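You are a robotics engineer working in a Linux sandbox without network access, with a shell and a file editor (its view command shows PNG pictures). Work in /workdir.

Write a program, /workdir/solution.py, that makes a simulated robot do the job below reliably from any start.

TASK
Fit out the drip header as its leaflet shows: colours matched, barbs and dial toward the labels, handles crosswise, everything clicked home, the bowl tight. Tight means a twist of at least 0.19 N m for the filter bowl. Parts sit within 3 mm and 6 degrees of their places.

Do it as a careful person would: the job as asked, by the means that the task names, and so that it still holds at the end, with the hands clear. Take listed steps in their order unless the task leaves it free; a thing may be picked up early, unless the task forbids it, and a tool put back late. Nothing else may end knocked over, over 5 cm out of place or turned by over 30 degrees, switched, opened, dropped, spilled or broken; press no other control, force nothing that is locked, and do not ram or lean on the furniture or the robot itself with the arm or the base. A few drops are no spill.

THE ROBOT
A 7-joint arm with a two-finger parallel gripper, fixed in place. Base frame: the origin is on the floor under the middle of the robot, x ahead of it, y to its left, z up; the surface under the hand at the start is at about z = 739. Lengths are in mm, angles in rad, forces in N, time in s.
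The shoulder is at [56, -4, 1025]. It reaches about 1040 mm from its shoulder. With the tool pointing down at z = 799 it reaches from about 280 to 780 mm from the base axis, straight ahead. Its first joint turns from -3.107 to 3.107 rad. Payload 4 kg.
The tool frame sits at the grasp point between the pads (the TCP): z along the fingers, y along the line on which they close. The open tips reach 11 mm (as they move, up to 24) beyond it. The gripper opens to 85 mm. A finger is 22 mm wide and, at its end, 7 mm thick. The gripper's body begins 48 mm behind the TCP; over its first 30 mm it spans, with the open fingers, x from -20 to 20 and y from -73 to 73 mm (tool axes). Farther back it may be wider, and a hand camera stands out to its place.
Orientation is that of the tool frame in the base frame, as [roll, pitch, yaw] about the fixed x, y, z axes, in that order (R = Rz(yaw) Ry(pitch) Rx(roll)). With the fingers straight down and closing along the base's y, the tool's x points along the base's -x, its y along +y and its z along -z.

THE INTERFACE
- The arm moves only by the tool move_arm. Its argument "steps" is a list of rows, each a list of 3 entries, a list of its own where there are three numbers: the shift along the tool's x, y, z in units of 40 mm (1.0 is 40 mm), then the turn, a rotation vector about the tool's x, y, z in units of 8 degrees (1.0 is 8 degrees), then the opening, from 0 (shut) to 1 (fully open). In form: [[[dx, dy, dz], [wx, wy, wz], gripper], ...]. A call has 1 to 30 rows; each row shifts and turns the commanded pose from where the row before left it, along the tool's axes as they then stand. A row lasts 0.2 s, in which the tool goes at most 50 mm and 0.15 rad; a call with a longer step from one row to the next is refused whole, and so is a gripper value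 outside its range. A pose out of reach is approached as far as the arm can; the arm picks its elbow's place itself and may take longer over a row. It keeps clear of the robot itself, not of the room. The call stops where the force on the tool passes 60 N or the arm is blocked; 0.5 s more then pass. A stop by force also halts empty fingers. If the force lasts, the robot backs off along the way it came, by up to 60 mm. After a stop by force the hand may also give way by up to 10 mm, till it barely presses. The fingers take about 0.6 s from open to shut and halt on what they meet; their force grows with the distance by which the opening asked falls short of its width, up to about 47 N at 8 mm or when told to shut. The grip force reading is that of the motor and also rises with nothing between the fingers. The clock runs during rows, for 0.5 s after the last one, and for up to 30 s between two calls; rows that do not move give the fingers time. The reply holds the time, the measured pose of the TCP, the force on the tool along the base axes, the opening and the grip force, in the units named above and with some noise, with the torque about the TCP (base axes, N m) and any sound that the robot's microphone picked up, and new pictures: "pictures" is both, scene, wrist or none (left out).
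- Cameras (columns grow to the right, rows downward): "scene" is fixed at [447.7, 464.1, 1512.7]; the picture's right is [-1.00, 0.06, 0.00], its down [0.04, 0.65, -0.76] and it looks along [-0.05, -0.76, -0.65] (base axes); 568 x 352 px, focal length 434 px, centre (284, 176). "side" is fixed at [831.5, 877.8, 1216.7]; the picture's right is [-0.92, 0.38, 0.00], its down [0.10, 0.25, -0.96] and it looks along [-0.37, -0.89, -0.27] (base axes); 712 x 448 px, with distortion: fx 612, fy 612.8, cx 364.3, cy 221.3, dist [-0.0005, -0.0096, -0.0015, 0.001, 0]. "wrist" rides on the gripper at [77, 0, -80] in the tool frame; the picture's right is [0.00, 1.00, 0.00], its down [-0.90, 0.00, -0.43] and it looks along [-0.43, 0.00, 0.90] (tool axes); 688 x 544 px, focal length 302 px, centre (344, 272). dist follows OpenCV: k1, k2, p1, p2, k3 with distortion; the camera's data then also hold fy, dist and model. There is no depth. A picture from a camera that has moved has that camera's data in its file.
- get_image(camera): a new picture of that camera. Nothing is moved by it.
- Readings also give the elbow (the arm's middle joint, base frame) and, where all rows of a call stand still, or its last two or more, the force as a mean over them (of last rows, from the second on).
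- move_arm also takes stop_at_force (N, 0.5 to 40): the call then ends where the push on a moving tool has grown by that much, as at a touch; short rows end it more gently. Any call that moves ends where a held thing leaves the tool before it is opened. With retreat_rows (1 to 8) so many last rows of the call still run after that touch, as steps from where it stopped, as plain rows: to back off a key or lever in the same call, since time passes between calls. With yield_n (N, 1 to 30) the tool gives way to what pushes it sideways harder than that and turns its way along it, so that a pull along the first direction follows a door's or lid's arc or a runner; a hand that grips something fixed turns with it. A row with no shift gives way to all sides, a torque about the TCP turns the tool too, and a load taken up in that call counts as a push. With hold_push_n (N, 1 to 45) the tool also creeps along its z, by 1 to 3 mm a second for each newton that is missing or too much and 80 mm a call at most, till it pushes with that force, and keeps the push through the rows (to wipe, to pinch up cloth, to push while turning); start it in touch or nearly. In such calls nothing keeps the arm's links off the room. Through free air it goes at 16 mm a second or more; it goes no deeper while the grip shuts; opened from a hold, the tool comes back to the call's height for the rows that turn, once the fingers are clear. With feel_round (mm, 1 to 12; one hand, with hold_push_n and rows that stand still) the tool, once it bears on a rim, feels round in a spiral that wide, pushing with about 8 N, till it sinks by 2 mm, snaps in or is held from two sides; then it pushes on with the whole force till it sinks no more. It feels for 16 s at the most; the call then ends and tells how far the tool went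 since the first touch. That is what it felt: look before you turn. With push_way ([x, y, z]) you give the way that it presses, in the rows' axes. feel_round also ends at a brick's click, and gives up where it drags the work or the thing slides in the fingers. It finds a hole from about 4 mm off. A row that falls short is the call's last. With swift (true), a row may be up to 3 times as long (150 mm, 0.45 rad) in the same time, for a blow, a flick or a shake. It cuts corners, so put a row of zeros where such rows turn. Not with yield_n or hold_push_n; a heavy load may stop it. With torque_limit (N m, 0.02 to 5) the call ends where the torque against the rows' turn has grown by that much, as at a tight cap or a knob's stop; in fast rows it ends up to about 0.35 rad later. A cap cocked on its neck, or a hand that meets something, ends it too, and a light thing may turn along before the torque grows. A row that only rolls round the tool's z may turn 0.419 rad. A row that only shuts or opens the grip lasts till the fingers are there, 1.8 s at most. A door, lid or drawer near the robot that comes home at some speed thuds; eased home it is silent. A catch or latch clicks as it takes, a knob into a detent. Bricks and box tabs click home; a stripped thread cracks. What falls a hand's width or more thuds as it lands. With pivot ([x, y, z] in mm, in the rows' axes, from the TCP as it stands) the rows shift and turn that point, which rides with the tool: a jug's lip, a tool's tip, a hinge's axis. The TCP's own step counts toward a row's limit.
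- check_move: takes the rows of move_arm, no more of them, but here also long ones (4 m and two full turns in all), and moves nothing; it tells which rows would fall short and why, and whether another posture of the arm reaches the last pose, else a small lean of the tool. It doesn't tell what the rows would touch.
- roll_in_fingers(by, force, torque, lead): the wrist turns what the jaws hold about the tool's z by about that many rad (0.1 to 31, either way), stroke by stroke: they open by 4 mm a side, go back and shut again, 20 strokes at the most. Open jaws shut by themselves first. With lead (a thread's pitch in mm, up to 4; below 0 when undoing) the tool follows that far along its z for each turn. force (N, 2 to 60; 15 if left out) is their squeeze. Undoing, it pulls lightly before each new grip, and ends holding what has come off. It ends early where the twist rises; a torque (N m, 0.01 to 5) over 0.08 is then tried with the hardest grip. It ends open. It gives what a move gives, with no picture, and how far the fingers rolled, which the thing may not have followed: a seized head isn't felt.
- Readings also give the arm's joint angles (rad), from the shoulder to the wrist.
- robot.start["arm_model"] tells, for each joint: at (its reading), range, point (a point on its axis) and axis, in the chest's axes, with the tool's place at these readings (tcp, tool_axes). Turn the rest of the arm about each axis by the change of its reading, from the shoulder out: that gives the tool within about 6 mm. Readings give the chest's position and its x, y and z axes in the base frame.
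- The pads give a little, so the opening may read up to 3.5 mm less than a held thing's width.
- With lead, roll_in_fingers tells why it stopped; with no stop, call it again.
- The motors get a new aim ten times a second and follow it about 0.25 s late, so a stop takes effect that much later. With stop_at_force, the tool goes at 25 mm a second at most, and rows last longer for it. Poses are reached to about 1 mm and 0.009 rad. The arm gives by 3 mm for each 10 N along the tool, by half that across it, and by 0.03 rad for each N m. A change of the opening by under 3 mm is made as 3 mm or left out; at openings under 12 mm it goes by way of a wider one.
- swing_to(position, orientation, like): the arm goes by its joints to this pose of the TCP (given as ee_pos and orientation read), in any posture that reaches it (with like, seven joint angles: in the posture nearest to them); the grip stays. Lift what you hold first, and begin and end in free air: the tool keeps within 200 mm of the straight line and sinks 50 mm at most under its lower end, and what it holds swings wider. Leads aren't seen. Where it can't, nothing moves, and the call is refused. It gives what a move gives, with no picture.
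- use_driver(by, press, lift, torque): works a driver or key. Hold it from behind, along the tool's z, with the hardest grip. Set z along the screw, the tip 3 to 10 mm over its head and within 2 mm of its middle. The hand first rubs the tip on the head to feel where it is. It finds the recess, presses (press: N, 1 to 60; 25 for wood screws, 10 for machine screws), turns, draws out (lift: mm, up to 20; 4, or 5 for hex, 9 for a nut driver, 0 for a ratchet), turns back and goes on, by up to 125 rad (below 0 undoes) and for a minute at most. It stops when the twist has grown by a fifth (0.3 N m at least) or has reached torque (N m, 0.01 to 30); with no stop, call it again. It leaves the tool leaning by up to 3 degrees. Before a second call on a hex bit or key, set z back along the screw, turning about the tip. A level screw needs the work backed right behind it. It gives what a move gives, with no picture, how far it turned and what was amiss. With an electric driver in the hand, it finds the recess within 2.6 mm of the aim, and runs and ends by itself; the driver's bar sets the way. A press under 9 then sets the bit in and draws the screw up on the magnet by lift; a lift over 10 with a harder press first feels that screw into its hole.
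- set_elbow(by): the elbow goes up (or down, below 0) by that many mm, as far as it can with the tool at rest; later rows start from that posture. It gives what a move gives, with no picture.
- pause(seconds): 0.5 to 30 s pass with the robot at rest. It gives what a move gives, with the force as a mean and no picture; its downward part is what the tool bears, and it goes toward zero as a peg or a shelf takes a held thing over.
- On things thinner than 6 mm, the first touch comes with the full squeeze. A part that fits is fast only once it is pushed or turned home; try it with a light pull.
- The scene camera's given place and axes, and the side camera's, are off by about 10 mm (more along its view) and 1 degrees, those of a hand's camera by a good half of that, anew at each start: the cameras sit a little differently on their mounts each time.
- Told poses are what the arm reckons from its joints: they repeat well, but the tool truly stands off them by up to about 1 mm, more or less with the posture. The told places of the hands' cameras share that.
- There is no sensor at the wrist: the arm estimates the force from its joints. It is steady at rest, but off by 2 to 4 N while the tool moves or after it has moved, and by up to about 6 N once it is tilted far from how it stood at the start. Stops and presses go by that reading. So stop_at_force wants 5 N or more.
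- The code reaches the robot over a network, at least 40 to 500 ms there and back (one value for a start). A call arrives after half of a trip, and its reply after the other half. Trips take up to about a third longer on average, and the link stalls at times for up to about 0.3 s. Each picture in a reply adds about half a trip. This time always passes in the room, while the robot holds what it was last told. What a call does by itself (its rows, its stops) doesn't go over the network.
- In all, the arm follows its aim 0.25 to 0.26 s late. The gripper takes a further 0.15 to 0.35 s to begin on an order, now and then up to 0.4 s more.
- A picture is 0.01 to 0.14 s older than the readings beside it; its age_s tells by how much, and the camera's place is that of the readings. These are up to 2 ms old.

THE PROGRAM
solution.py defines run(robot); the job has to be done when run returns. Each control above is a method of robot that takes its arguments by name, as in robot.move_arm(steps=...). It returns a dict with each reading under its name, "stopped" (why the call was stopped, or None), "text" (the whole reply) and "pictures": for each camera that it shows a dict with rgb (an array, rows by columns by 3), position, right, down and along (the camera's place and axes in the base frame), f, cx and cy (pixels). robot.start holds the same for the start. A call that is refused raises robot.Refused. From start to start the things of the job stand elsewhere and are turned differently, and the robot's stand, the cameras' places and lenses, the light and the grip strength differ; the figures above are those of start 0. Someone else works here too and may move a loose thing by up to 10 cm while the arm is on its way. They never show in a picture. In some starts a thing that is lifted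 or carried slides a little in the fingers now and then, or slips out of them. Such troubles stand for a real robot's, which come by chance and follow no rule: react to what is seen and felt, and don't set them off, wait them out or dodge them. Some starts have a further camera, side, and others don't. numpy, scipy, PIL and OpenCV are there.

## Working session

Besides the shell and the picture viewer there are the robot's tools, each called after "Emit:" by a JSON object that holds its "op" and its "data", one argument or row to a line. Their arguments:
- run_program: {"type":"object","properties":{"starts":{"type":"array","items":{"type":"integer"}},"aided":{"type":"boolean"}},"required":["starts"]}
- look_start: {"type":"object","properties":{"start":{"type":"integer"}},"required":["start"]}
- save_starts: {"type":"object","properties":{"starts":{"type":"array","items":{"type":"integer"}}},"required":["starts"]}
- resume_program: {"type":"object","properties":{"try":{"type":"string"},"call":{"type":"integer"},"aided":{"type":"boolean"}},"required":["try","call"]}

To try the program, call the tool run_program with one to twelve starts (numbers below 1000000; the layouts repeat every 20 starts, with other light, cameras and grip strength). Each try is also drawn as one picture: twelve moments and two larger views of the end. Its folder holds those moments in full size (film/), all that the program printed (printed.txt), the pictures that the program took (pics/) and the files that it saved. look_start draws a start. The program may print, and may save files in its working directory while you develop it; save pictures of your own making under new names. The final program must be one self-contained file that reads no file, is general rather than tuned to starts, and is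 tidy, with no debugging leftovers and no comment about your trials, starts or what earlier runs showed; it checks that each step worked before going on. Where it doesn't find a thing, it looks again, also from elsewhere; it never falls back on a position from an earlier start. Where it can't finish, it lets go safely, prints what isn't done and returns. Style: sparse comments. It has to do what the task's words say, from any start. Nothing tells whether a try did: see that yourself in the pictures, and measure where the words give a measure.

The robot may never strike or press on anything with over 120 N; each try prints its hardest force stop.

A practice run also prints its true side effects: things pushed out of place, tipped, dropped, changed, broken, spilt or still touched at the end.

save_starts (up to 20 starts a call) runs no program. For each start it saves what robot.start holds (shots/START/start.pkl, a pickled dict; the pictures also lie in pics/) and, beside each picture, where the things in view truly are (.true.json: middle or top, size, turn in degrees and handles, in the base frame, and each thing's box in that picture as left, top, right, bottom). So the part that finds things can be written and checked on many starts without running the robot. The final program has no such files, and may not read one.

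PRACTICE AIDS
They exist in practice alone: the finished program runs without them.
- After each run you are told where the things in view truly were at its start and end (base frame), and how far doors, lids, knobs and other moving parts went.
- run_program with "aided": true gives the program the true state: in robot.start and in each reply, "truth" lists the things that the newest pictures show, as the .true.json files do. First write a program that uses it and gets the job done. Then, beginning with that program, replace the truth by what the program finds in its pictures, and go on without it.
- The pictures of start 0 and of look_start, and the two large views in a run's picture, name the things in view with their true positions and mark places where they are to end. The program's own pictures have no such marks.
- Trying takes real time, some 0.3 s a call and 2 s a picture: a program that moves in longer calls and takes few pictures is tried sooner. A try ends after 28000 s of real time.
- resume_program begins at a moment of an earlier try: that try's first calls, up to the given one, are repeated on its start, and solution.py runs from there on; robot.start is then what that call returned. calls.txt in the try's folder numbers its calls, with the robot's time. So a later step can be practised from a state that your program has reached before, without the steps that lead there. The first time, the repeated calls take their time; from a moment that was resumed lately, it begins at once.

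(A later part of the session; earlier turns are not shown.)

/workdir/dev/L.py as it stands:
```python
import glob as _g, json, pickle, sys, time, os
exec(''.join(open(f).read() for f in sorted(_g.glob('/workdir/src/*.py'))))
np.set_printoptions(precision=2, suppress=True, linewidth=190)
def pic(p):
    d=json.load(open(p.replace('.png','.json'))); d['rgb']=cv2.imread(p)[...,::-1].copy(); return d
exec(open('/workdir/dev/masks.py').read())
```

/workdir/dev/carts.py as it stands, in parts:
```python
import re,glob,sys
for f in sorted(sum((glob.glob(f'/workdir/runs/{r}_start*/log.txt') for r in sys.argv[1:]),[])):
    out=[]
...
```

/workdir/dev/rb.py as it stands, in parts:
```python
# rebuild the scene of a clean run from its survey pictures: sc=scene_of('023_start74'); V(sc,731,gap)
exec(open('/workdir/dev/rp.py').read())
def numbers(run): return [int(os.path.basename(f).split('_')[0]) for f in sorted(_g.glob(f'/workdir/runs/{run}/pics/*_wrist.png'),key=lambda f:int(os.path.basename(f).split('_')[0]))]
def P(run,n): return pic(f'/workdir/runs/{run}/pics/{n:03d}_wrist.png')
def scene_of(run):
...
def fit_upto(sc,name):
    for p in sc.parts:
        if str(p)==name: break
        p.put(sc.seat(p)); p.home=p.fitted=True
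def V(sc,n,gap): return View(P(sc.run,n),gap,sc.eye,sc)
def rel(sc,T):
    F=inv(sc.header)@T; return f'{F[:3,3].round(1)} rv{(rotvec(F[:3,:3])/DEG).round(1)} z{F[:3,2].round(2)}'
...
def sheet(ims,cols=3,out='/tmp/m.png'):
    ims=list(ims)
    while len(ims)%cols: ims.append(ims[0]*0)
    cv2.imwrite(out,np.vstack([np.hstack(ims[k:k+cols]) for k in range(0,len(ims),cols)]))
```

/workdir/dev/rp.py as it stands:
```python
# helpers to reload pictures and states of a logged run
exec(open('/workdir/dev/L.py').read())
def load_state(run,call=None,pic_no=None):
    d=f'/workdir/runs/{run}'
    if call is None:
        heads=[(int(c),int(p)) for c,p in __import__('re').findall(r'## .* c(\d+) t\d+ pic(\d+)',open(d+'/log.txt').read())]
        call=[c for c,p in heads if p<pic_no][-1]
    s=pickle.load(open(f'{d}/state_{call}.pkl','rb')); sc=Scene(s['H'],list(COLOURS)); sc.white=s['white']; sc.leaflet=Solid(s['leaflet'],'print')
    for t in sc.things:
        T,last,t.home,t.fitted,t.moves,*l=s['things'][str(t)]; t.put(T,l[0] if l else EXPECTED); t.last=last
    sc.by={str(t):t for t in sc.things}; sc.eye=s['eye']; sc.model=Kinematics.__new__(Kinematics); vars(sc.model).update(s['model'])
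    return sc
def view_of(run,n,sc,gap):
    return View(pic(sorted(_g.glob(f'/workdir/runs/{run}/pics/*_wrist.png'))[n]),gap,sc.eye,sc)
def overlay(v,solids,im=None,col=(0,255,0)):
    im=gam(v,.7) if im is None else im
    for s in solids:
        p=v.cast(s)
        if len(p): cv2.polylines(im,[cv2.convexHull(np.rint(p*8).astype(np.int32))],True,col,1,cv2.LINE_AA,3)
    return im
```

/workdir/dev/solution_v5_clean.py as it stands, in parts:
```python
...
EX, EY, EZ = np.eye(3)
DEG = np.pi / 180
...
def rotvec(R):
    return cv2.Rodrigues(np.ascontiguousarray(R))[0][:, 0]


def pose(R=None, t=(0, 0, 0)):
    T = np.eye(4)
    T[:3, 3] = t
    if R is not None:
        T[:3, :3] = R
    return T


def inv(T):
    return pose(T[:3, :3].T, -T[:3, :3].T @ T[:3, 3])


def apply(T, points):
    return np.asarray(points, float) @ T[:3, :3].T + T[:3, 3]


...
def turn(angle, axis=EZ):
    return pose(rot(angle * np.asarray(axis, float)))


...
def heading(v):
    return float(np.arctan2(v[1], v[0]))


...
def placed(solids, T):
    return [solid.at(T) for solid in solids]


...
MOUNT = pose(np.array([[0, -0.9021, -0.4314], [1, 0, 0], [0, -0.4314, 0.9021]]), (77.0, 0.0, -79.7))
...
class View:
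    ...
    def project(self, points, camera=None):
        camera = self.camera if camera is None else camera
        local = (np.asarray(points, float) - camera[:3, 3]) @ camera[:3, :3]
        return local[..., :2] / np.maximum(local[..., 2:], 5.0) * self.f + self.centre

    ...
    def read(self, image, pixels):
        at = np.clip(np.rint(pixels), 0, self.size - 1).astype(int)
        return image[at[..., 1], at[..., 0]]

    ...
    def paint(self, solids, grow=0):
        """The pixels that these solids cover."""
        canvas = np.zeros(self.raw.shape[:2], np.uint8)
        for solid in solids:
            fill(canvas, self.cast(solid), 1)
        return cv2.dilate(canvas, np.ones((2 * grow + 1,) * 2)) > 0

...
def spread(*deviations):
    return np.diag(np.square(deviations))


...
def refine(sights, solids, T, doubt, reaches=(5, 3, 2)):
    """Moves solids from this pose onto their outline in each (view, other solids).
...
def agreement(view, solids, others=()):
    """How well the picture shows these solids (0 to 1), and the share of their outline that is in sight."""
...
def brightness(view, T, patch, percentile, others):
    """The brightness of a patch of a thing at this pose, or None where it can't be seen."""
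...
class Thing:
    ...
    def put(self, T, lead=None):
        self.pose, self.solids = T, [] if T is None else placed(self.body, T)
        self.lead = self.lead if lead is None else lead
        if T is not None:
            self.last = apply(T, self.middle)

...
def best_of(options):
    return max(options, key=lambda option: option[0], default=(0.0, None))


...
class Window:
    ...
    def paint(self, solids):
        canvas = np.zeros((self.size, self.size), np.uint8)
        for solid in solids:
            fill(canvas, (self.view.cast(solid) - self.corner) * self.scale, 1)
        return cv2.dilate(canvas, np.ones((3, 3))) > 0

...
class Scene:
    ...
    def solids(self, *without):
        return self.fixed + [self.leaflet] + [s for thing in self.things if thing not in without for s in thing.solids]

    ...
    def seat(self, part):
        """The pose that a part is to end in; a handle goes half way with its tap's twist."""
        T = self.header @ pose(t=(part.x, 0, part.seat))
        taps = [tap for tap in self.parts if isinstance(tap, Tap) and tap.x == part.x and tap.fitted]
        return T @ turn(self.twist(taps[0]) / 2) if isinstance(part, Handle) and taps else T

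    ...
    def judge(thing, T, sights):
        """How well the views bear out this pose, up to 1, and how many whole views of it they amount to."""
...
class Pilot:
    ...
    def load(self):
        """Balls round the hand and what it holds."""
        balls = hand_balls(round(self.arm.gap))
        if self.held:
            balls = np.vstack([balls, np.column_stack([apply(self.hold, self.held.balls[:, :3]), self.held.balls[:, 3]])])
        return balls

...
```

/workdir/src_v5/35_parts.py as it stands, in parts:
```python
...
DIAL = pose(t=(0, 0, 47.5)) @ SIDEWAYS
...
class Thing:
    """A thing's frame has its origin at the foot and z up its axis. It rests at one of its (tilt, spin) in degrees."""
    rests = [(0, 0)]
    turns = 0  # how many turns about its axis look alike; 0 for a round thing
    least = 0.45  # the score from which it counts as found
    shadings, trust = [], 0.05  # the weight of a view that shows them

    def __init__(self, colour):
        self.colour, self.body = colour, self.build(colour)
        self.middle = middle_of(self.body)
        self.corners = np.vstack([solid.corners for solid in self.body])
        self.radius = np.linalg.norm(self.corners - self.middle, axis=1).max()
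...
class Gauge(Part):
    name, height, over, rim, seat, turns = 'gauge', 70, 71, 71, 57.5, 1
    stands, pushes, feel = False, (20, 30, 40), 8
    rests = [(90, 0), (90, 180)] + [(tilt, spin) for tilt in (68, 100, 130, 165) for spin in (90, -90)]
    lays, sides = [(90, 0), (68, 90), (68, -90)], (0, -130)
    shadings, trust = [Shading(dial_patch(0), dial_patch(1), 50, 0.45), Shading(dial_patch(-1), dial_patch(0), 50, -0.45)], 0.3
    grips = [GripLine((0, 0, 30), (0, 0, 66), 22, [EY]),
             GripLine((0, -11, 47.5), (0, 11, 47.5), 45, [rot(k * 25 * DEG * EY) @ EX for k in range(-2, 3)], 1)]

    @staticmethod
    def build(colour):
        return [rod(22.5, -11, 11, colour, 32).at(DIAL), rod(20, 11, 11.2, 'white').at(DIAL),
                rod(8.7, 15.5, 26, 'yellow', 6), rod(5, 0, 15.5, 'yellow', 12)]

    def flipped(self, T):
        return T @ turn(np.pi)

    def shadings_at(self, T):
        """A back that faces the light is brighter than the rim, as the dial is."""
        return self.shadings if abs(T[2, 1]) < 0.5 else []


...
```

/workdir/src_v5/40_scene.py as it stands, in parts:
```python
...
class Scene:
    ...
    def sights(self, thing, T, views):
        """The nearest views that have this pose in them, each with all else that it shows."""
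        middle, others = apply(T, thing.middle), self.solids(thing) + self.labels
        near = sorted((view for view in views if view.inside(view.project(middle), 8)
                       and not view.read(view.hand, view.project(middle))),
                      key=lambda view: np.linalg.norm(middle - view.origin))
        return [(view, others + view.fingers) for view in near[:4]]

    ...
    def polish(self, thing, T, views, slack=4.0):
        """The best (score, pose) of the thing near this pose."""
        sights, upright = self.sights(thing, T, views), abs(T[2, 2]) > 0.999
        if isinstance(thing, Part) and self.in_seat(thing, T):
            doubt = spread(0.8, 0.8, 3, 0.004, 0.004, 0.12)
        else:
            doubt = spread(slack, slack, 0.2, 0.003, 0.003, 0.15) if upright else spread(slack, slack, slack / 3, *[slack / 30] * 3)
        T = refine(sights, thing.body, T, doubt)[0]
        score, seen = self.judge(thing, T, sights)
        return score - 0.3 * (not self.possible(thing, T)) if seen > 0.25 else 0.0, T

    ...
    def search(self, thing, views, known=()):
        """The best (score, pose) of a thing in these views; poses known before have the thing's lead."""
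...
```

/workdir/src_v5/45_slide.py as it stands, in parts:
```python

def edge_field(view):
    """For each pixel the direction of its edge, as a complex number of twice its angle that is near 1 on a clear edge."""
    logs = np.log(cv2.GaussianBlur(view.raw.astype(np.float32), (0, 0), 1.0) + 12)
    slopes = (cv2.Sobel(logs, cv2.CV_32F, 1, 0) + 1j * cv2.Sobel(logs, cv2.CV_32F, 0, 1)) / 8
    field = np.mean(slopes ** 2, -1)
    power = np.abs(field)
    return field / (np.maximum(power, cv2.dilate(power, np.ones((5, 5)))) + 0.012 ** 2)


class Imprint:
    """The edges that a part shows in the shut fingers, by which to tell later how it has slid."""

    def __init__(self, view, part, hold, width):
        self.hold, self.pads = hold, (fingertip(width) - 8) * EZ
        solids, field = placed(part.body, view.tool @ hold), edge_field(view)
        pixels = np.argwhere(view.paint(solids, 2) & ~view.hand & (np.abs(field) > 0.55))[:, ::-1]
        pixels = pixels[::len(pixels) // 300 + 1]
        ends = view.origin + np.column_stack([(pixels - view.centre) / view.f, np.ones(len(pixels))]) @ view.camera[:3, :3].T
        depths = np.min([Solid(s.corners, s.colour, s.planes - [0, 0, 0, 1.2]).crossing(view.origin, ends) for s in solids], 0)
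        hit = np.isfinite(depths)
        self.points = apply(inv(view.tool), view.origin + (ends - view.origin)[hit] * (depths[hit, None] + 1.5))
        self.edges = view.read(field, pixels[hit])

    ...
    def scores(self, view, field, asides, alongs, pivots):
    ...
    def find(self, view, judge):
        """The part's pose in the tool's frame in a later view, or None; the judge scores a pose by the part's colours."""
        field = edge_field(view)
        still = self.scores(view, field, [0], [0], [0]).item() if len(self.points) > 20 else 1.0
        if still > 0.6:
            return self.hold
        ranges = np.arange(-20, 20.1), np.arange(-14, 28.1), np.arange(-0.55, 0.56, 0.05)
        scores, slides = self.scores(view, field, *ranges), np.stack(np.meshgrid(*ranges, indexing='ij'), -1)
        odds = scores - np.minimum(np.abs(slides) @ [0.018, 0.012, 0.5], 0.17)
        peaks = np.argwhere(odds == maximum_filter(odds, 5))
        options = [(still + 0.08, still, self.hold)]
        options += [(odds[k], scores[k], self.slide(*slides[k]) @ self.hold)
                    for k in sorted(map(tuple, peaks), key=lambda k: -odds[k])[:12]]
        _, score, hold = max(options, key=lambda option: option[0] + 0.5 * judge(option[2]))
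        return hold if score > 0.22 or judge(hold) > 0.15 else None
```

View /tmp/m.png

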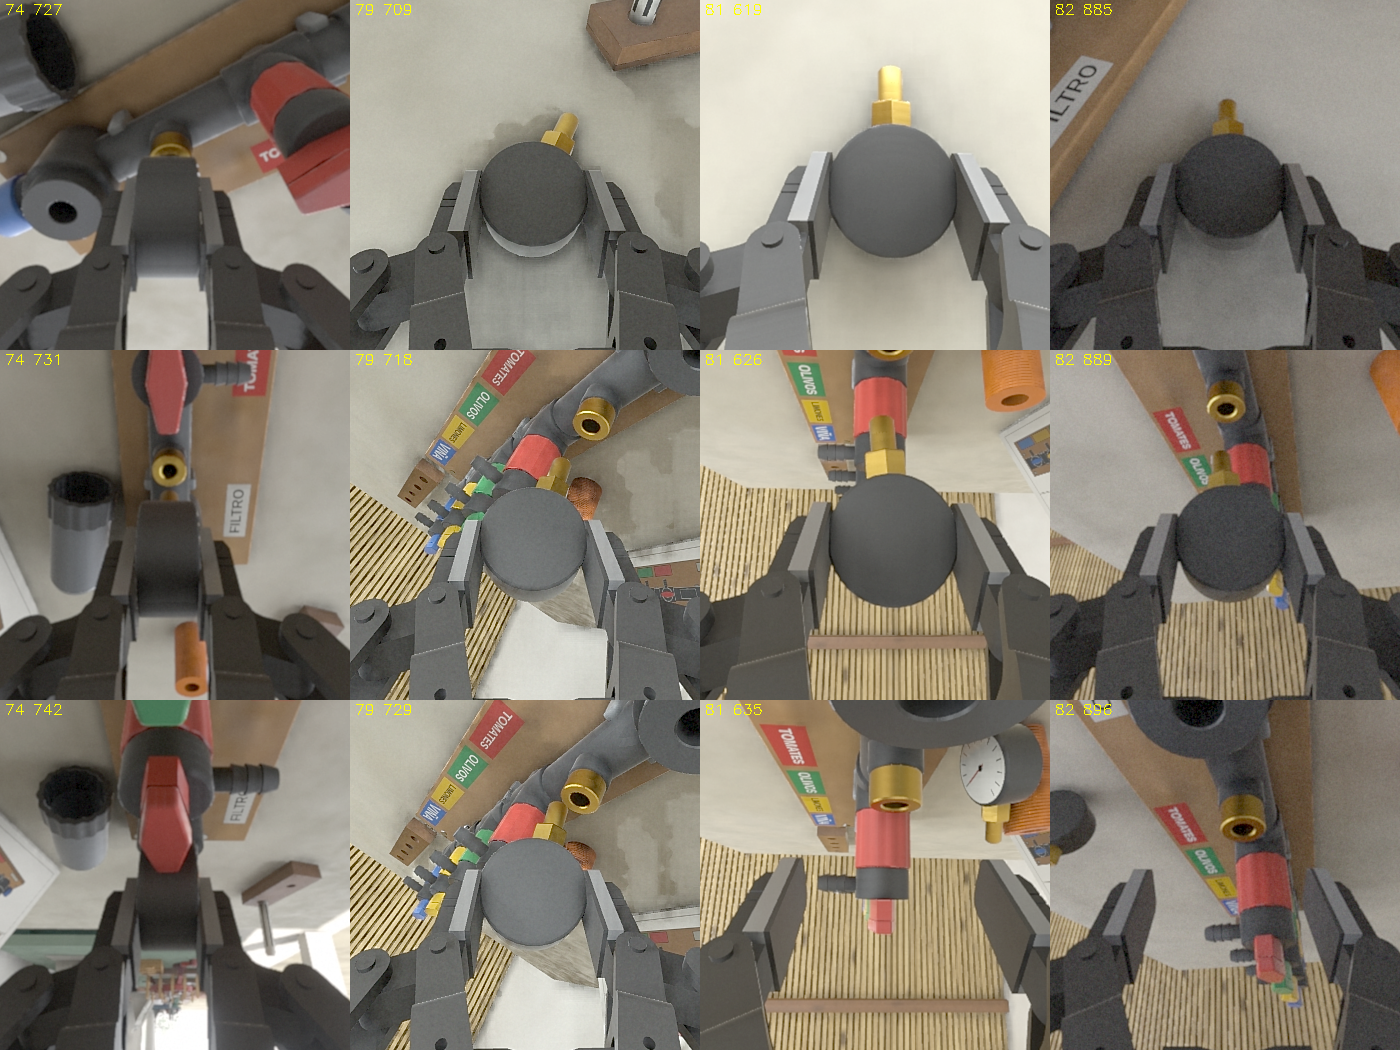

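```bash
cd /workdir; export OMP_NUM_THREADS=1; nproc; (for r in 013 021 022; do timeout 550 python3 dev/mkpairs.py $r > /tmp/mk_$r.txt 2>&1 & done; wait); tail -n 20 /tmp/mk_0*.txt; sed -n 700,740p runs/023_start79/calls.txt | cut -c1-200
```

```text
1
==> /tmp/mk_013.txt <==
132
013_start51 green handle 131 [-0.   0.4 -2.7] 1
013_start55 yellow tap 58 [ 2.  -0.   1.4] 94
013_start55 yellow tap 89 [-3.8  1.2  3.2] 3
013_start55 blue handle 135 [-2.5  2.2 -3.4] 0

==> /tmp/mk_021.txt <==
149

==> /tmp/mk_022.txt <==
022_start67 blue handle 155 [ -65.5  -75.9 -236.3] 0
022_start67 gauge 162 [ -97.4  -83.3 -205.3] 1
022_start67 gauge 170 [ 38.5   1.8 -30.5] 1
022_start67 spine 178 [  17.5  210.  -101.4] 0
022_start67 disc pack 184 [ -59.2  243.  -283.5] 0
022_start67 bowl 190 [-106.2   40.7 -142.3] 1
022_start67 bowl 200 [-73.6 121.7 -80.2] 1
022_start67 bowl 204 [-119.4 -187.2 -183.1] 0
022_start68 blue tap 68 [-2.2  1.8  1.3] 5
022_start68 green tap 79 [4.9 0.4 0.7] 89
022_start69 yellow tap 71 [-2.6  1.5  0.2] 2
022_start69 bowl 166 [3.6 0.  0.1] 90
022_start70 red tap 44 [ 2.2 -1.1  0.4] 2
022_start70 red tap 45 [ 2.4 -1.2 -0.2] 2
022_start70 red tap 46 [ 3.  -0.4  0. ] 1
022_start70 bowl 158 [-2.5  0.8 -0.1] 1
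022_start71 red tap 37 [-3.1 -0.   0.7] 2
022_start71 green tap 48 [-2.6 -1.3  1.5] 1
022_start71 blue tap 77 [-2.6 -1.6 -0.1] 0
022_start71 bowl 146 [-2.6 -2.3  1.3] 3
700 1146.1 s swing_to
701 1146.2 s get_image
702 1154.3 s swing_to
703 1159.1 s swing_to
704 1160.6 s move_arm
705 1160.6 s get_image
706 1161.8 s move_arm
707 1163.9 s move_arm
708 1164.6 s move_arm
709 1164.7 s get_image
710 1166.7 s move_arm
711 1166.7 s get_image
712 1168.2 s move_arm
713 1169.3 s move_arm
714 1170.3 s move_arm
715 1173.2 s swing_to
716 1176.1 s swing_to
717 1177.3 s move_arm
718 1177.3 s get_image
719 1178.2 s move_arm
720 1181.7 s move_arm
721 1182.8 s move_arm
722 1184.3 s move_arm
723 1185.5 s move_arm
724 1188.7 s swing_to
725 1188.7 s get_image
726 1192.8 s move_arm
727 1192.8 s get_image
728 1196.8 s swing_to
729 1196.9 s get_image
730 1200.2 s move_arm
731 1200.3 s get_image
732 1203.6 s move_arm
733 1203.6 s get_image
734 1208.4 s move_arm
735 1208.4 s get_image
736 1211.3 s swing_to
737 1211.4 s get_image
738 1215.7 s swing_to
739 1215.7 s get_image
740 1218.6 s move_arm
```

```bash
cd /workdir; export OMP_NUM_THREADS=1; python3 - <<'E'
import re
p='src/45_slide.py'; s=open(p).read()
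s=s.replace('''def edge_field(view):
    """For each pixel the direction of its edge, as a complex number of twice its angle that is near 1 on a clear edge."""
    logs = np.log(cv2.GaussianBlur(view.raw.astype(np.float32), (0, 0), 1.0) + 12)
    slopes = (cv2.Sobel(logs, cv2.CV_32F, 1, 0) + 1j * cv2.Sobel(logs, cv2.CV_32F, 0, 1)) / 8
    field = np.mean(slopes ** 2, -1)
    power = np.abs(field)
''','''def squared_slopes(view, blur):
    logs = np.log(cv2.GaussianBlur(view.raw.astype(np.float32), (0, 0), blur) + 12)
    return np.mean((cv2.Sobel(logs, cv2.CV_32F, 1, 0) + 1j * cv2.Sobel(logs, cv2.CV_32F, 0, 1)) ** 2, -1) / 64


def edge_field(view):
    """For each pixel the direction of its edge, as a complex number of twice its angle that is near 1 on a clear edge."""
    field = squared_slopes(view, 1.0)
    power = np.abs(field)
''')
s=s.replace('''        pixels = np.argwhere(view.paint(solids, 2) & ~view.hand & (np.abs(field) > 0.55))[:, ::-1]
''','''        sharp = np.abs(squared_slopes(view, 1.0)) > SHARP * np.abs(squared_slopes(view, 3.0))  # soft shading changes with the light
        pixels = np.argwhere(view.paint(solids, 2) & ~view.hand & sharp & (np.abs(field) > 0.55))[:, ::-1]
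''')
s=s.replace('''        odds = scores - np.minimum(np.abs(slides) @ [0.018, 0.012, 0.5], 0.17)
''','''        odds = scores - np.minimum(np.abs(slides) @ [0.018, 0.012, 0.5], 0.17) - PIV * np.abs(slides[..., 2])
''')
open(p,'w').write(s)
E
cat > dev/t_imp.py <<'E'
exec(open('/workdir/dev/rp.py').read())
import collections
SHARP,PIV=float(sys.argv[1]),float(sys.argv[2])
out={}
for r in sys.argv[3:]:
    for d in pickle.load(open(f'/workdir/dev/pairs_{r}.pkl','rb')):
        if 'start67' in d['run']: continue
        sc=load_state(d['run'],d['call']); p=sc.by[d['name']]
        v,u=view_of(d['run'],d['ref'],sc,d['gap']),view_of(d['run'],d['chk'],sc,d['gap'])
        im=Imprint(v,p,d['hold'],d['w']); p.put(u.tool@d['hold']); sights=[(u,sc.solids(p)+sc.labels+u.fingers)]
        still=im.scores(u,edge_field(u),[0],[0],[0]).item() if len(im.points)>20 else 1
        h=im.find(u,lambda hold:sc.judge(p,u.tool@hold,sights)[0])
        out[d['run'],d['name'],d['chk']]=(len(im.points),still,None if h is None else apply(h,p.middle)-apply(d['hold'],p.middle),None if h is None else rotvec(h[:3,:3]@d['hold'][:3,:3].T)[1]/DEG,d['true'],d['tilt'],d['w'])
pickle.dump(out,open(f'/tmp/imp_{sys.argv[1]}_{sys.argv[2]}.pkl','wb'))
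E
env -u OMP_NUM_THREADS nproc
(timeout 570 python3 dev/t_imp.py 0 0 011 012 013 021 022 & timeout 570 python3 dev/t_imp.py 2 0.15 011 012 013 021 022 & timeout 570 python3 dev/t_imp.py 3 0.15 011 012 013 021 022 & wait); ls /tmp/imp_*
```

```text
2Traceback (most recent call last):
  File "/workdir/dev/t_imp.py", line 10, in <module>
    im=Imprint(v,p,d['hold'],d['w']); p.put(u.tool@d['hold']); sights=[(u,sc.solids(p)+sc.labels+u.fingers)]
                   ~^^^^^^^^
KeyError: 'hold'
Traceback (most recent call last):
  File "/workdir/dev/t_imp.py", line 10, in <module>
    im=Imprint(v,p,d['hold'],d['w']); p.put(u.tool@d['hold']); sights=[(u,sc.solids(p)+sc.labels+u.fingers)]
                   ~^^^^^^^^
KeyError: 'hold'
Traceback (most recent call last):
  File "/workdir/dev/t_imp.py", line 10, in <module>
    im=Imprint(v,p,d['hold'],d['w']); p.put(u.tool@d['hold']); sights=[(u,sc.solids(p)+sc.labels+u.fingers)]
                   ~^^^^^^^^
KeyError: 'hold'
ls: cannot access '/tmp/imp_*': No such file or directory
```

```bash
cd /workdir; export OMP_NUM_THREADS=1; (timeout 570 python3 dev/t_imp.py 0 0 012 013 021 022 & timeout 570 python3 dev/t_imp.py 2.5 0.15 012 013 021 022 & wait); ls /tmp/imp_*
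cat > dev/t_imp2.py <<'E'
import pickle,sys,collections,numpy as np
np.set_printoptions(precision=1,suppress=True)
R=[pickle.load(open(f,'rb')) for f in sys.argv[1:]]
for r in R:
    by=collections.defaultdict(list)
    for k,v in r.items():
        if np.hypot(*v[4][::2])<2.2: by[k[1].split()[-1]].append(v[:2])
    print({n:(len(v),int(np.min(v,0)[0]),np.percentile(np.array(v)[:,1],[0,10,50]).round(2).tolist()) for n,v in by.items()})
for k in R[0]:
    vs=[r[k] for r in R]
    if any(v[2] is None or np.abs(v[2]).max()>0 for v in vs) or np.hypot(*vs[0][4][::2])>3.5:
        print(k[0][1:3]+k[0][9:],k[1],k[2],'w',vs[0][6],'true',vs[0][4][::2],vs[0][5],*['| n%d %.2f %s %s'%(v[0],v[1],None if v[2] is None else v[2][::2],'' if v[3] is None else round(v[3])) for v in vs])
E
python3 dev/t_imp2.py /tmp/imp_0_0.pkl /tmp/imp_2.5_0.15.pkl
```

```text
ls: cannot access '/tmp/imp_*': No such file or directory
Traceback (most recent call last):
  File "/workdir/dev/t_imp2.py", line 3, in <module>
    R=[pickle.load(open(f,'rb')) for f in sys.argv[1:]]
                   ~~~~^^^^^^^^
FileNotFoundError: [Errno 2] No such file or directory: '/tmp/imp_0_0.pkl'
```

```bash
cd /workdir; export OMP_NUM_THREADS=1; cat > dev/t_imp.py <<'E'
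exec(open('/workdir/dev/rp.py').read())
outs={}
for r in sys.argv[1:]:
    for d in pickle.load(open(f'/workdir/dev/pairs_{r}.pkl','rb')):
        if 'start67' in d['run']: continue
        sc=load_state(d['run'],d['call']); p=sc.by[d['name']]
        v,u=view_of(d['run'],d['ref'],sc,d['gap']),view_of(d['run'],d['chk'],sc,d['gap'])
        for SHARP,PIV in ((0,0),(2.5,0.15)):
            im=Imprint(v,p,d['hold'],d['w']); p.put(u.tool@d['hold']); sights=[(u,sc.solids(p)+sc.labels+u.fingers)]
            still=im.scores(u,edge_field(u),[0],[0],[0]).item() if len(im.points)>20 else 1
            h=im.find(u,lambda hold:sc.judge(p,u.tool@hold,sights)[0])
            outs.setdefault(f'{SHARP}_{PIV}',{})[d['run'],d['name'],d['chk']]=(len(im.points),still,None if h is None else apply(h,p.middle)-apply(d['hold'],p.middle),None if h is None else rotvec(h[:3,:3]@d['hold'][:3,:3].T)[1]/DEG,d['true'],d['tilt'],d['w'])
    for k,o in outs.items(): pickle.dump(o,open(f'/tmp/imp_{k}.pkl','wb'))
    print(r,time.process_time(),flush=True)
E
nohup python3 dev/t_imp.py 012 022 013 021 > /tmp/t_imp.log 2>&1 &
cat > /tmp/a.py <<'E'
exec(open('/workdir/dev/rb.py').read())
for r,ns in (('023_start79',range(700,735)),('023_start81',range(610,640)),('023_start82',range(880,900))):
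    sc=scene_of(r); N=numbers(r)
    for n in N:
        if n in ns:
            d=P(r,n); T=pose(np.column_stack([d['right'],d['down'],d['along']]),d['position'])@inv(MOUNT); print(r[-2:],n,rel(sc,T))
E
python3 /tmp/a.py; ps aux --sort=-%cpu | head -5 | cut -c1-150
```

```text
79 701 [-231.7 -131.8   61.6] rv[-97.1 -87.2 -54.8] z[ 0.09  0.85 -0.52]
79 707 [-225.3  -68.3   22. ] rv[-96.3 -86.8 -54.9] z[ 0.08  0.86 -0.5 ]
79 709 [-225.3  -68.3   22.3] rv[-96.2 -86.7 -54.9] z[ 0.08  0.86 -0.5 ]
79 718 [ 53.5  -0.8 167.6] rv[-48.3 136.3 -20.6] z[ 0.61 -0.06 -0.79]
79 729 [ 55.2  -0.8 146.3] rv[-48.5 136.1 -20.9] z[ 0.61 -0.06 -0.79]
81 610 [285.  -30.6 183.2] rv[-170.1  -44.5  -18.5] z[ 0.19  0.11 -0.98]
81 613 [-266.1  -47.5   85.9] rv[  98.4 -110.5   33.4] z[-0.08 -0.61 -0.79]
81 617 [-271.7  -92.9   26.8] rv[  98.5 -110.6   33.4] z[-0.08 -0.61 -0.79]
81 619 [-271.7  -92.8   27.1] rv[  98.5 -110.6   33.3] z[-0.08 -0.61 -0.79]
81 626 [ 52.2  -0.1 161.7] rv[ -2.9 129.2   1.3] z[ 0.77  0.03 -0.63]
81 635 [ 47.8  -2.7 112.3] rv[ -3.5 128.9   1. ] z[ 0.78  0.03 -0.63]
81 638 [-11.   -5.6 157.5] rv[ -3.5 129.    1. ] z[ 0.78  0.03 -0.63]
82 883 [ -34.9 -156.9   22.4] rv[-146.7  -23.3  -84.7] z[ 0.82  0.27 -0.5 ]
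82 885 [ -34.8 -157.1   22.2] rv[-146.7  -23.3  -84.7] z[ 0.82  0.27 -0.5 ]
82 889 [ 56.2   3.1 169.3] rv[ 19.6 150.8  -4.1] z[ 0.46 -0.11 -0.88]
82 896 [ 55.4  -3.8 117.6] rv[ 19.6 150.3  -4.6] z[ 0.46 -0.12 -0.88]
USER       PID %CPU %MEM    VSZ   RSS TTY      STAT START   TIME COMMAND
root     10260  0.6  0.0      0     0 ?        I    Dec30   1:14 [kdamond.0]
root         1  0.3  0.3  67476 14640 ?        S<Ll Dec30   4:44 /process_api --firecracker-init --addr 0.0.0.0:2024 --max-ws-buffer-size 32768 --bloc
```

```bash
cd /workdir; export OMP_NUM_THREADS=1; python3 - <<'E'
p='src/35_parts.py'; s=open(p).read()
s=s.replace('''    rests = [(0, 0)]
    turns = 0 ''','''    rests, base = [(0, 0)], EZ  # it rests firmly on a face across the base axis
    turns = 0 ''')
s=s.replace("stands, pushes, feel = False, (20, 30, 40), 8","stands, base, pushes, feel = False, EY, (20, 30, 40), 8")
s=s.replace("for tilt in (68, 100, 130, 165)","for tilt in (75, 100, 135, 165)").replace("[(90, 0), (68, 90), (68, -90)]","[(90, 0), (75, 90), (75, -90)]")
open(p,'w').write(s)
p='src/40_scene.py'; s=open(p).read()
s=s.replace("sights, upright = self.sights(thing, T, views), abs(T[2, 2]) > 0.999","sights, firm = self.sights(thing, T, views), abs(T[2, :3] @ thing.base) > 0.999")
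s=s.replace("0.003, 0.003, 0.15) if upright else","0.003, 0.003, 0.15) if firm else")
open(p,'w').write(s)
E
cat > /tmp/a.py <<'E'
exec(open('/workdir/dev/rb.py').read())
SHARP,PIV=2.5,0.15
def rolled(sc,part,view,hold):
    T=view.tool@hold; sights=[(view,sc.solids(part)+sc.labels+view.fingers)]
    about=lambda a: T@DIAL@turn(a)@inv(DIAL)
    sc_=[agreement(view,placed(part.body[2:],about(a)),placed(part.body[:2],about(a))+view.fingers)[0] for a in np.arange(-24,25,2)*DEG]
    k=int(np.argmax(sc_)); T=about((2*k-24)*DEG)
    R=view.tool[:3,:3]; dial=T[:3,1]
    doubt=block_diag(R@spread(1,0.4,1)@R.T,R@spread(.005,.03,.005)@R.T+0.05**2*np.outer(dial,dial))
    U,dd=refine(sights,part.body,T,doubt,(3,2))
    return inv(view.tool)@U,2*k-24,np.round(sc_,2)[[k,12]]
ims=[]
for r,(hov,dn,ref,chk),gap in (('023_start79',(701,707,709,(718,729)),45),('023_start81',(613,617,619,(626,)),45),('023_start82',(879,883,885,(889,)),45)):
    sc=scene_of(r); fit_upto(sc,'gauge'); g=sc.by['gauge']; N=numbers(r); hov=N[N.index(dn)-1]
    v=V(sc,hov,63); s,T=sc.search(g,[v]); g.put(T); s2,T=sc.polish(g,T,[V(sc,dn,63)],1.0); g.put(T); print(r,s,s2,rel(sc,T))
    v=V(sc,ref,gap); hold=inv(v.tool)@T; hold[1,3]-=apply(hold,g.middle)[1]
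    im=Imprint(v,g,hold,45)
    for n in (ref,*chk):
        u=V(sc,n,gap); sights=[(u,sc.solids(g)+sc.labels+u.fingers)]
        h=im.find(u,lambda hold:sc.judge(g,u.tool@hold,sights)[0]); still=im.scores(u,edge_field(u),[0],[0],[0]).item()
        if h is None: print('none'); h=hold
        h2,a,ss=rolled(sc,g,u,h)
        print(n,len(im.points),f'still {still:.2f}','imp foot',(h-hold)[:3,3].round(1),'roll',a,ss,'foot',(h2-hold)[:3,3].round(1),'head',(apply(h2,g.middle)-apply(hold,g.middle)).round(1))
        i=overlay(u,placed(g.body,u.tool@h),None,(0,0,255)); i=overlay(u,placed(g.body,u.tool@h2),i)
        if n==ref:
            for q in u.project(apply(u.tool,im.points)): i[int(q[1]+.5),int(q[0]+.5)]=(255,255,0)
        ims.append(cv2.resize(i[190:430,254:434],None,fx=2,fy=2))
sheet(ims,4)
E
python3 /tmp/a.py; cat /tmp/t_imp.log
```

```text
023_start79 0.7627188067200679 0.7269832557140008 [-198.6  -14.2   11.1] rv[ 87.5 -24.3 -24.4] z[-0.52 -0.86  0.  ]
709 260 still 1.00 imp foot [0. 0. 0.] roll 0 [0.61 0.61] foot [-0.5  0.7  0.5] head [-0.2  0.5  0.5]
718 260 still 0.08 imp foot [1. 0. 3.] roll -4 [0.46 0.15] foot [ 0.9 -3.   4.9] head [0.8 0.6 3.2]
729 260 still 0.11 imp foot [0. 0. 0.] roll -8 [0.28 0.  ] foot [ 1.2 -6.3  1.9] head [ 0.  -0.3 -0.2]
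023_start81 0.7832657913414597 0.8261094327675935 [-277.7 -147.4   11.1] rv[  7.  123.9 124. ] z[0.11 0.99 0.  ]
619 284 still 1.00 imp foot [0. 0. 0.] roll -2 [0.51 0.49] foot [-0.8 -0.6  1. ] head [-0.4 -0.6  0.5]
626 284 still 0.34 imp foot [0. 0. 0.] roll -4 [0.46 0.05] foot [-0.8 -4.   1. ] head [-0.1 -0.5  0.4]
023_start82 0.7181621130861758 0.7426378323547401 [  22.9 -136.7   11.1] rv[ 77.2 -55.3 -55.2] z[-0.95 -0.32 -0.  ]
885 300 still 1.00 imp foot [0. 0. 0.] roll 0 [0.53 0.53] foot [-1.6  0.2  1.9] head [-0.7  0.1  1.5]
889 300 still 0.09 imp foot [0. 0. 0.] roll -2 [0.29 0.11] foot [-0.2 -2.6 -0.1] head [-1.1  0.2  0.6]
```

View /tmp/m.png

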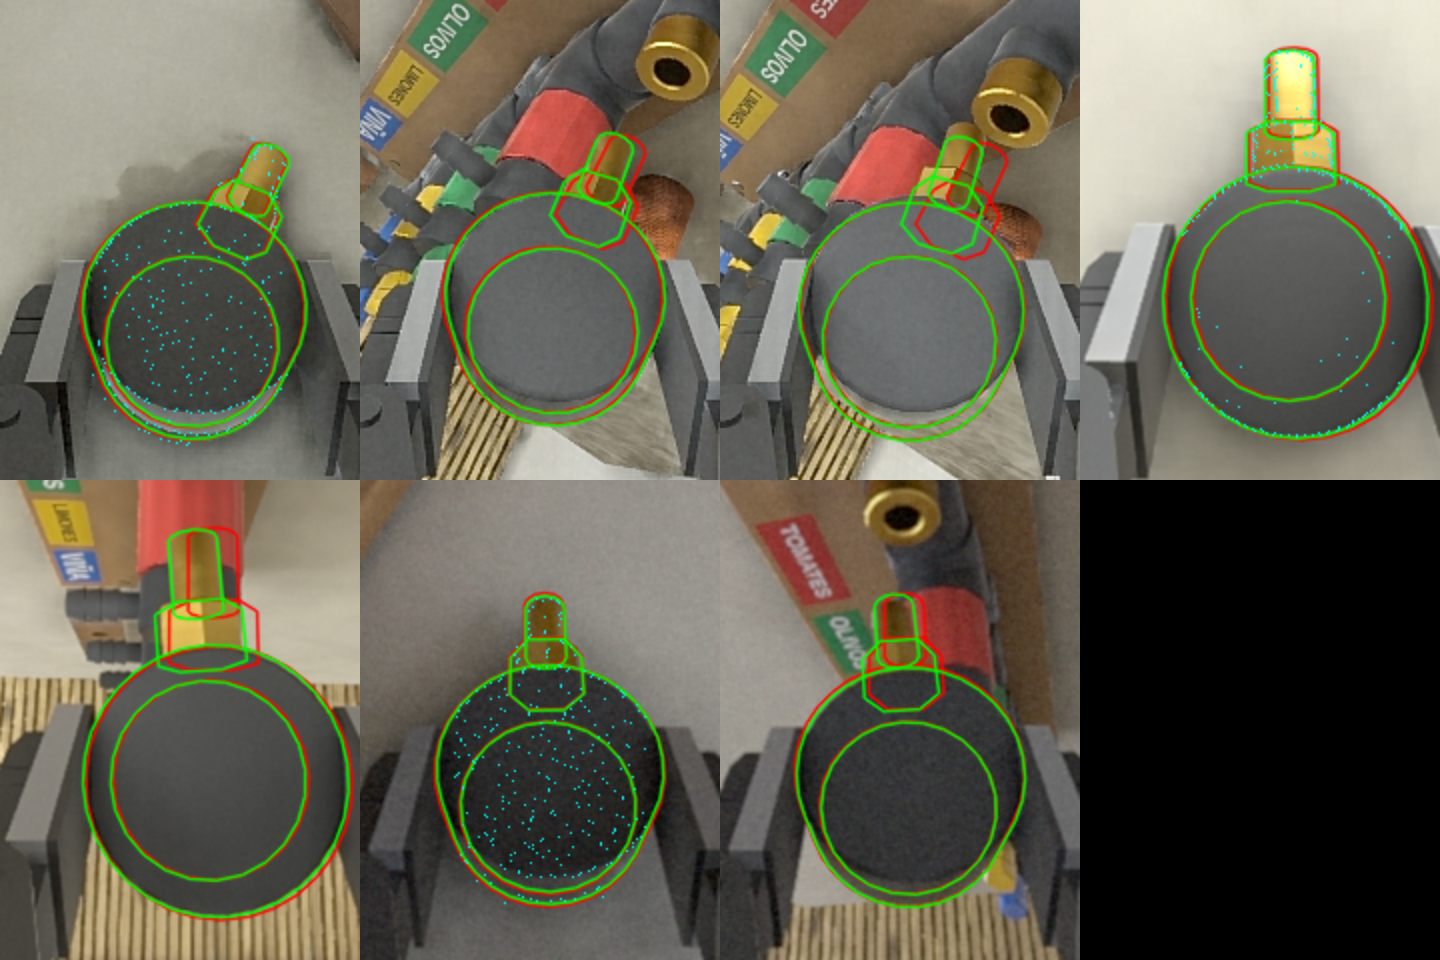

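```bash
cd /workdir; export OMP_NUM_THREADS=1; pkill -f t_imp.py; python3 - <<'E'
p='src/45_slide.py'; s=open(p).read()
a=s.index('def squared_slopes'); b=s.index('class Imprint')
s=s[:a]+'''def squared_slopes(view, blur):
    """The square of each pixel's slope as a complex number, and its brightness."""
    image = cv2.GaussianBlur(view.raw.astype(np.float32), (0, 0), blur) + 12
    slopes = (cv2.Sobel(image, cv2.CV_32F, 1, 0) + 1j * cv2.Sobel(image, cv2.CV_32F, 0, 1)) / 8
    return np.mean((slopes / image) ** 2, -1), image.mean(-1)


def edge_field(view):
    """For each pixel the direction of its edge, as a complex number of twice its angle that is near 1 on a clear edge."""
    field, light = squared_slopes(view, 1.0)
    power = np.abs(field)
    grain = np.percentile((power * light ** 2)[light < 200], 20) / light ** 2
    return field / (np.maximum(power, cv2.dilate(power, np.ones((5, 5)))) + np.maximum(0.012 ** 2, GRAIN * grain))


'''+s[b:]
s=s.replace("np.abs(squared_slopes(view, 1.0)) > SHARP * np.abs(squared_slopes(view, 3.0))","np.abs(squared_slopes(view, 1.0)[0]) > SHARP * np.abs(squared_slopes(view, 3.0)[0])")
open(p,'w').write(s)
E
sed -i 's/^SHARP,PIV=2.5,0.15/SHARP,PIV,GRAIN=2.5,0.15,30/' /tmp/a.py; python3 /tmp/a.py
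```

```text
023_start79 0.7627188067200679 0.7269832557140008 [-198.6  -14.2   11.1] rv[ 87.5 -24.3 -24.4] z[-0.52 -0.86  0.  ]
709 246 still 1.00 imp foot [0. 0. 0.] roll 0 [0.61 0.61] foot [-0.5  0.7  0.5] head [-0.2  0.5  0.5]
718 246 still 0.09 imp foot [1. 0. 3.] roll -4 [0.46 0.15] foot [ 0.9 -3.   4.9] head [0.8 0.6 3.2]
729 246 still 0.21 imp foot [11.   0.  -4.4] roll -6 [0.24 0.05] foot [12.3 -3.8 -2.3] head [1.3 0.7 4.1]
023_start81 0.7832657913414597 0.8261094327675935 [-277.7 -147.4   11.1] rv[  7.  123.9 124. ] z[0.11 0.99 0.  ]
619 256 still 1.00 imp foot [0. 0. 0.] roll -2 [0.51 0.49] foot [-0.8 -0.6  1. ] head [-0.4 -0.6  0.5]
626 256 still 0.31 imp foot [0. 0. 0.] roll -4 [0.46 0.05] foot [-0.8 -4.   1. ] head [-0.1 -0.5  0.4]
023_start82 0.7181621130861758 0.7426378323547401 [  22.9 -136.7   11.1] rv[ 77.2 -55.3 -55.2] z[-0.95 -0.32 -0.  ]
885 297 still 1.00 imp foot [0. 0. 0.] roll 0 [0.53 0.53] foot [-1.6  0.2  1.9] head [-0.7  0.1  1.5]
889 297 still 0.16 imp foot [ 1.2  0.  -1.1] roll -2 [0.27 0.12] foot [ 0.8 -2.5 -0.8] head [-1.4  0.2  0.7]
```

View /tmp/m.png

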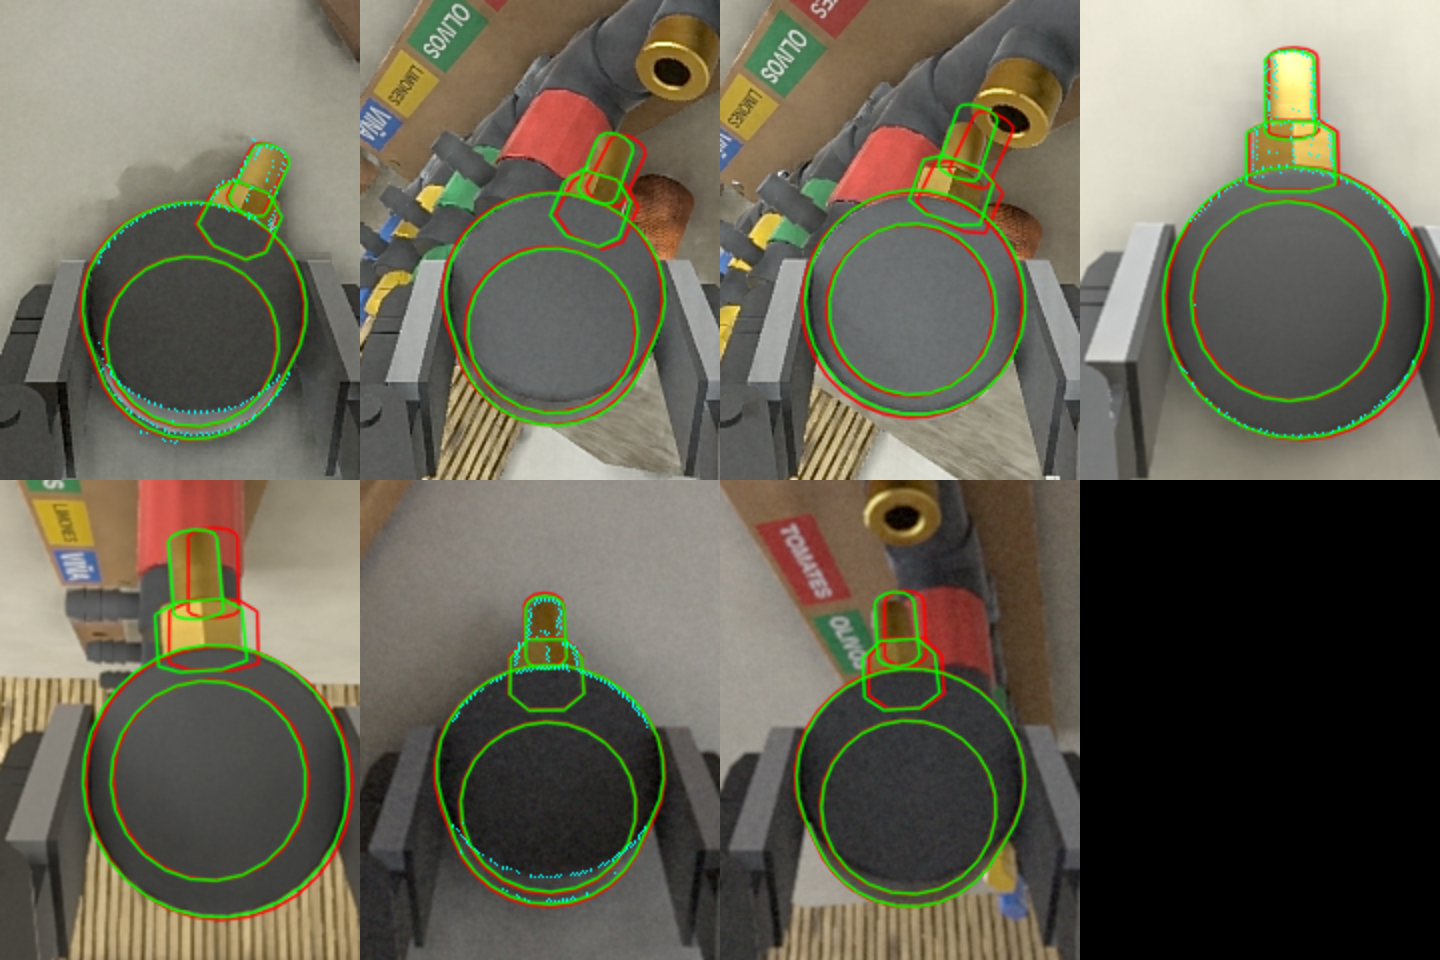

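```bash
cd /workdir; export OMP_NUM_THREADS=1; cat > dev/mkgauge.py <<'E'
# gauge carries to the port in runs -> dev/gauge_pairs.pkl
exec(open('/workdir/dev/rb.py').read())
out=[]
for d in sorted(sum([_g.glob(f'/workdir/runs/{r}_start*') for r in sys.argv[1:]],[])):
    r=os.path.basename(d); N=numbers(r)
    try: sc=scene_of(r)
    except Exception as e: print(r,e); continue
    fit_upto(sc,'gauge'); g=sc.by['gauge']
    def tool(n):
        j=json.load(open(f'{d}/pics/{n:03d}_wrist.json')); return inv(sc.header)@pose(np.column_stack([j['right'],j['down'],j['along']]),j['position'])@inv(MOUNT)
    F=[tool(n) for n in N]
    for k in range(len(N)//2,len(N)-3):
        if np.linalg.norm((F[k]-F[k+1])[:3,3])<3 and np.hypot(*(F[k+2][:2,3]-[68,0]))<28 and 135<F[k+2][2,3]<200:
            w=45 if F[k][2,3]<70 else 22
            v=V(sc,N[k-1],w+18); s,T=sc.search(g,[v]) if w==45 else (0,None)
            if w==22:
                s,T=best_of(sc.polish(g,sc.seat(g)@turn(heading((sc.header@F[k])[:3,0])-heading(sc.header[:3,0])+a)@pose(t=(0,0,1.3)),[v]) for a in (0,np.pi))
            if T is None: print(r,N[k],'none'); continue
            g.put(T); s2,T=sc.polish(g,T,[V(sc,N[k],w+18)],1.0); v=V(sc,N[k+1],w); hold=inv(v.tool)@T; hold[1,3]-=apply(hold,g.middle)[1]
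            left=F[k+3]@hold
            out.append(dict(run=r,ref=N[k+1],chk=N[k+2],nxt=N[k+3],w=w,hold=hold,left=left[:3,3])); print(r,N[k+1:k+4],w,round(s,2),round(s2,2),'foot at next pic',left[:3,3].round(1),flush=True)
pickle.dump(out,open('/workdir/dev/gauge_pairs_'+sys.argv[1]+'.pkl','wb'))
E
(timeout 570 python3 dev/mkgauge.py 023 > /tmp/g23.txt 2>&1 & timeout 570 python3 dev/mkgauge.py 022 > /tmp/g22.txt 2>&1 & wait); cat /tmp/g23.txt /tmp/g22.txt
```

```text
023_start73 [691, 695, 706] 45 0.81 0.84 foot at next pic [67.3  0.4 59.1]
023_start73 [723, 727, 735] 22 0.84 0.92 foot at next pic [67.1  0.3 56.6]
023_start74 [685, 695, 706] 45 0.73 0.73 foot at next pic [64.9 -3.5 61.5]
023_start74 [727, 731, 742] 22 0.84 0.92 foot at next pic [67.4 -0.  95.8]
023_start74 [824, 828, 835] 22 0.13 0.28 foot at next pic [67.1  4.5 60.2]
023_start74 [980, 984, 994] 22 0.09 0.26 foot at next pic [67.  -3.8 59.1]
023_start75 [720, 724, 731] 45 0.77 0.77 foot at next pic [66.7  1.1 59.6]
023_start75 [747, 751, 762] 22 0.85 0.9 foot at next pic [67.7  0.5 56.4]
023_start76 [803, 812, 822] 45 0.81 0.78 foot at next pic [68.7  0.3 58.6]
023_start76 [841, 845, 855] 22 0.9 0.87 foot at next pic [69.1  0.5 57.4]
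023_start77 637 none
023_start77 [674, 678, 696] 22 0.86 0.88 foot at next pic [ -7.9  90.1 110.2]
023_start77 [710, 716, 726] 45 0.86 0.77 foot at next pic [69.5 -0.1 57.2]
023_start78 [669, 676, 687] 45 0.82 0.78 foot at next pic [71.4  0.6 61.1]
023_start78 [706, 710, 722] 22 0.86 0.73 foot at next pic [  34.1 -147.9   95.2]
023_start78 [736, 741, 751] 45 0.86 0.84 foot at next pic [69.7 -0.1 58.1]
023_start79 [855, 863, 871] 45 0.84 0.77 foot at next pic [68.1 -0.5 60.4]
023_start79 [890, 894, 905] 22 0.87 0.9 foot at next pic [68.6  0.5 56.6]
023_start80 [688, 693, 700] 45 0.86 0.52 foot at next pic [66.  -0.8 55.4]
023_start81 [619, 626, 635] 45 0.78 0.83 foot at next pic [62.6 -2.7 57.1]
023_start81 [725, 730, 742] 45 0.82 0.85 foot at next pic [68.8  0.1 59. ]
023_start82 [885, 889, 896] 45 0.72 0.74 foot at next pic [64.7 -6.6 56.2]
023_start82 [919, 924, 930] 45 0.84 0.83 foot at next pic [66.8  0.  64.4]
023_start83 [718, 722, 730] 45 0.78 0.81 foot at next pic [67.2 -4.9 58.3]
023_start83 [745, 749, 762] 22 0.9 0.91 foot at next pic [67.9  0.3 54.9]
023_start84 [663, 670, 676] 45 0.83 0.78 foot at next pic [66.6  1.5 58.8]
023_start84 [696, 700, 711] 22 0.88 0.92 foot at next pic [66.9  0.4 55.6]
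022_start65 [692, 700, 707] 45 0.74 0.75 foot at next pic [68.7 -0.2 60.3]
022_start65 [725, 729, 737] 22 0.8 0.91 foot at next pic [67.9  0.1 57.2]
022_start66 [675, 683, 691] 45 0.82 0.81 foot at next pic [69.7 -0.9 60. ]
022_start66 [709, 713, 722] 22 0.89 0.88 foot at next pic [67.1 -0.2 56.8]
022_start67 [841, 849, 859] 45 0.75 0.74 foot at next pic [67.3  0.4 59.2]
022_start67 [877, 881, 888] 22 0.87 0.91 foot at next pic [67.1 -0.1 56.7]
022_start68 [769, 773, 779] 45 0.77 0.76 foot at next pic [67.5  0.6 60.3]
022_start68 [795, 799, 810] 22 0.78 0.91 foot at next pic [67.5  0.3 57.1]
022_start69 [753, 760, 768] 45 0.82 0.7 foot at next pic [68.2  0.3 58. ]
022_start69 [791, 795, 806] 22 0.87 0.91 foot at next pic [67.5 -0.  58.1]
022_start70 [687, 698, 706] 45 0.82 0.8 foot at next pic [69.4  0.7 60.7]
022_start70 [721, 726, 737] 22 0.84 0.91 foot at next pic [68.4  0.4 57.3]
022_start71 [656, 662, 671] 45 0.78 0.75 foot at next pic [66.   0.7 60.9]
022_start71 [687, 691, 702] 22 0.82 0.93 foot at next pic [67.1  0.4 56.6]
022_start72 [726, 731, 745] 45 0.8 0.68 foot at next pic [67.6  0.2 58. ]
```

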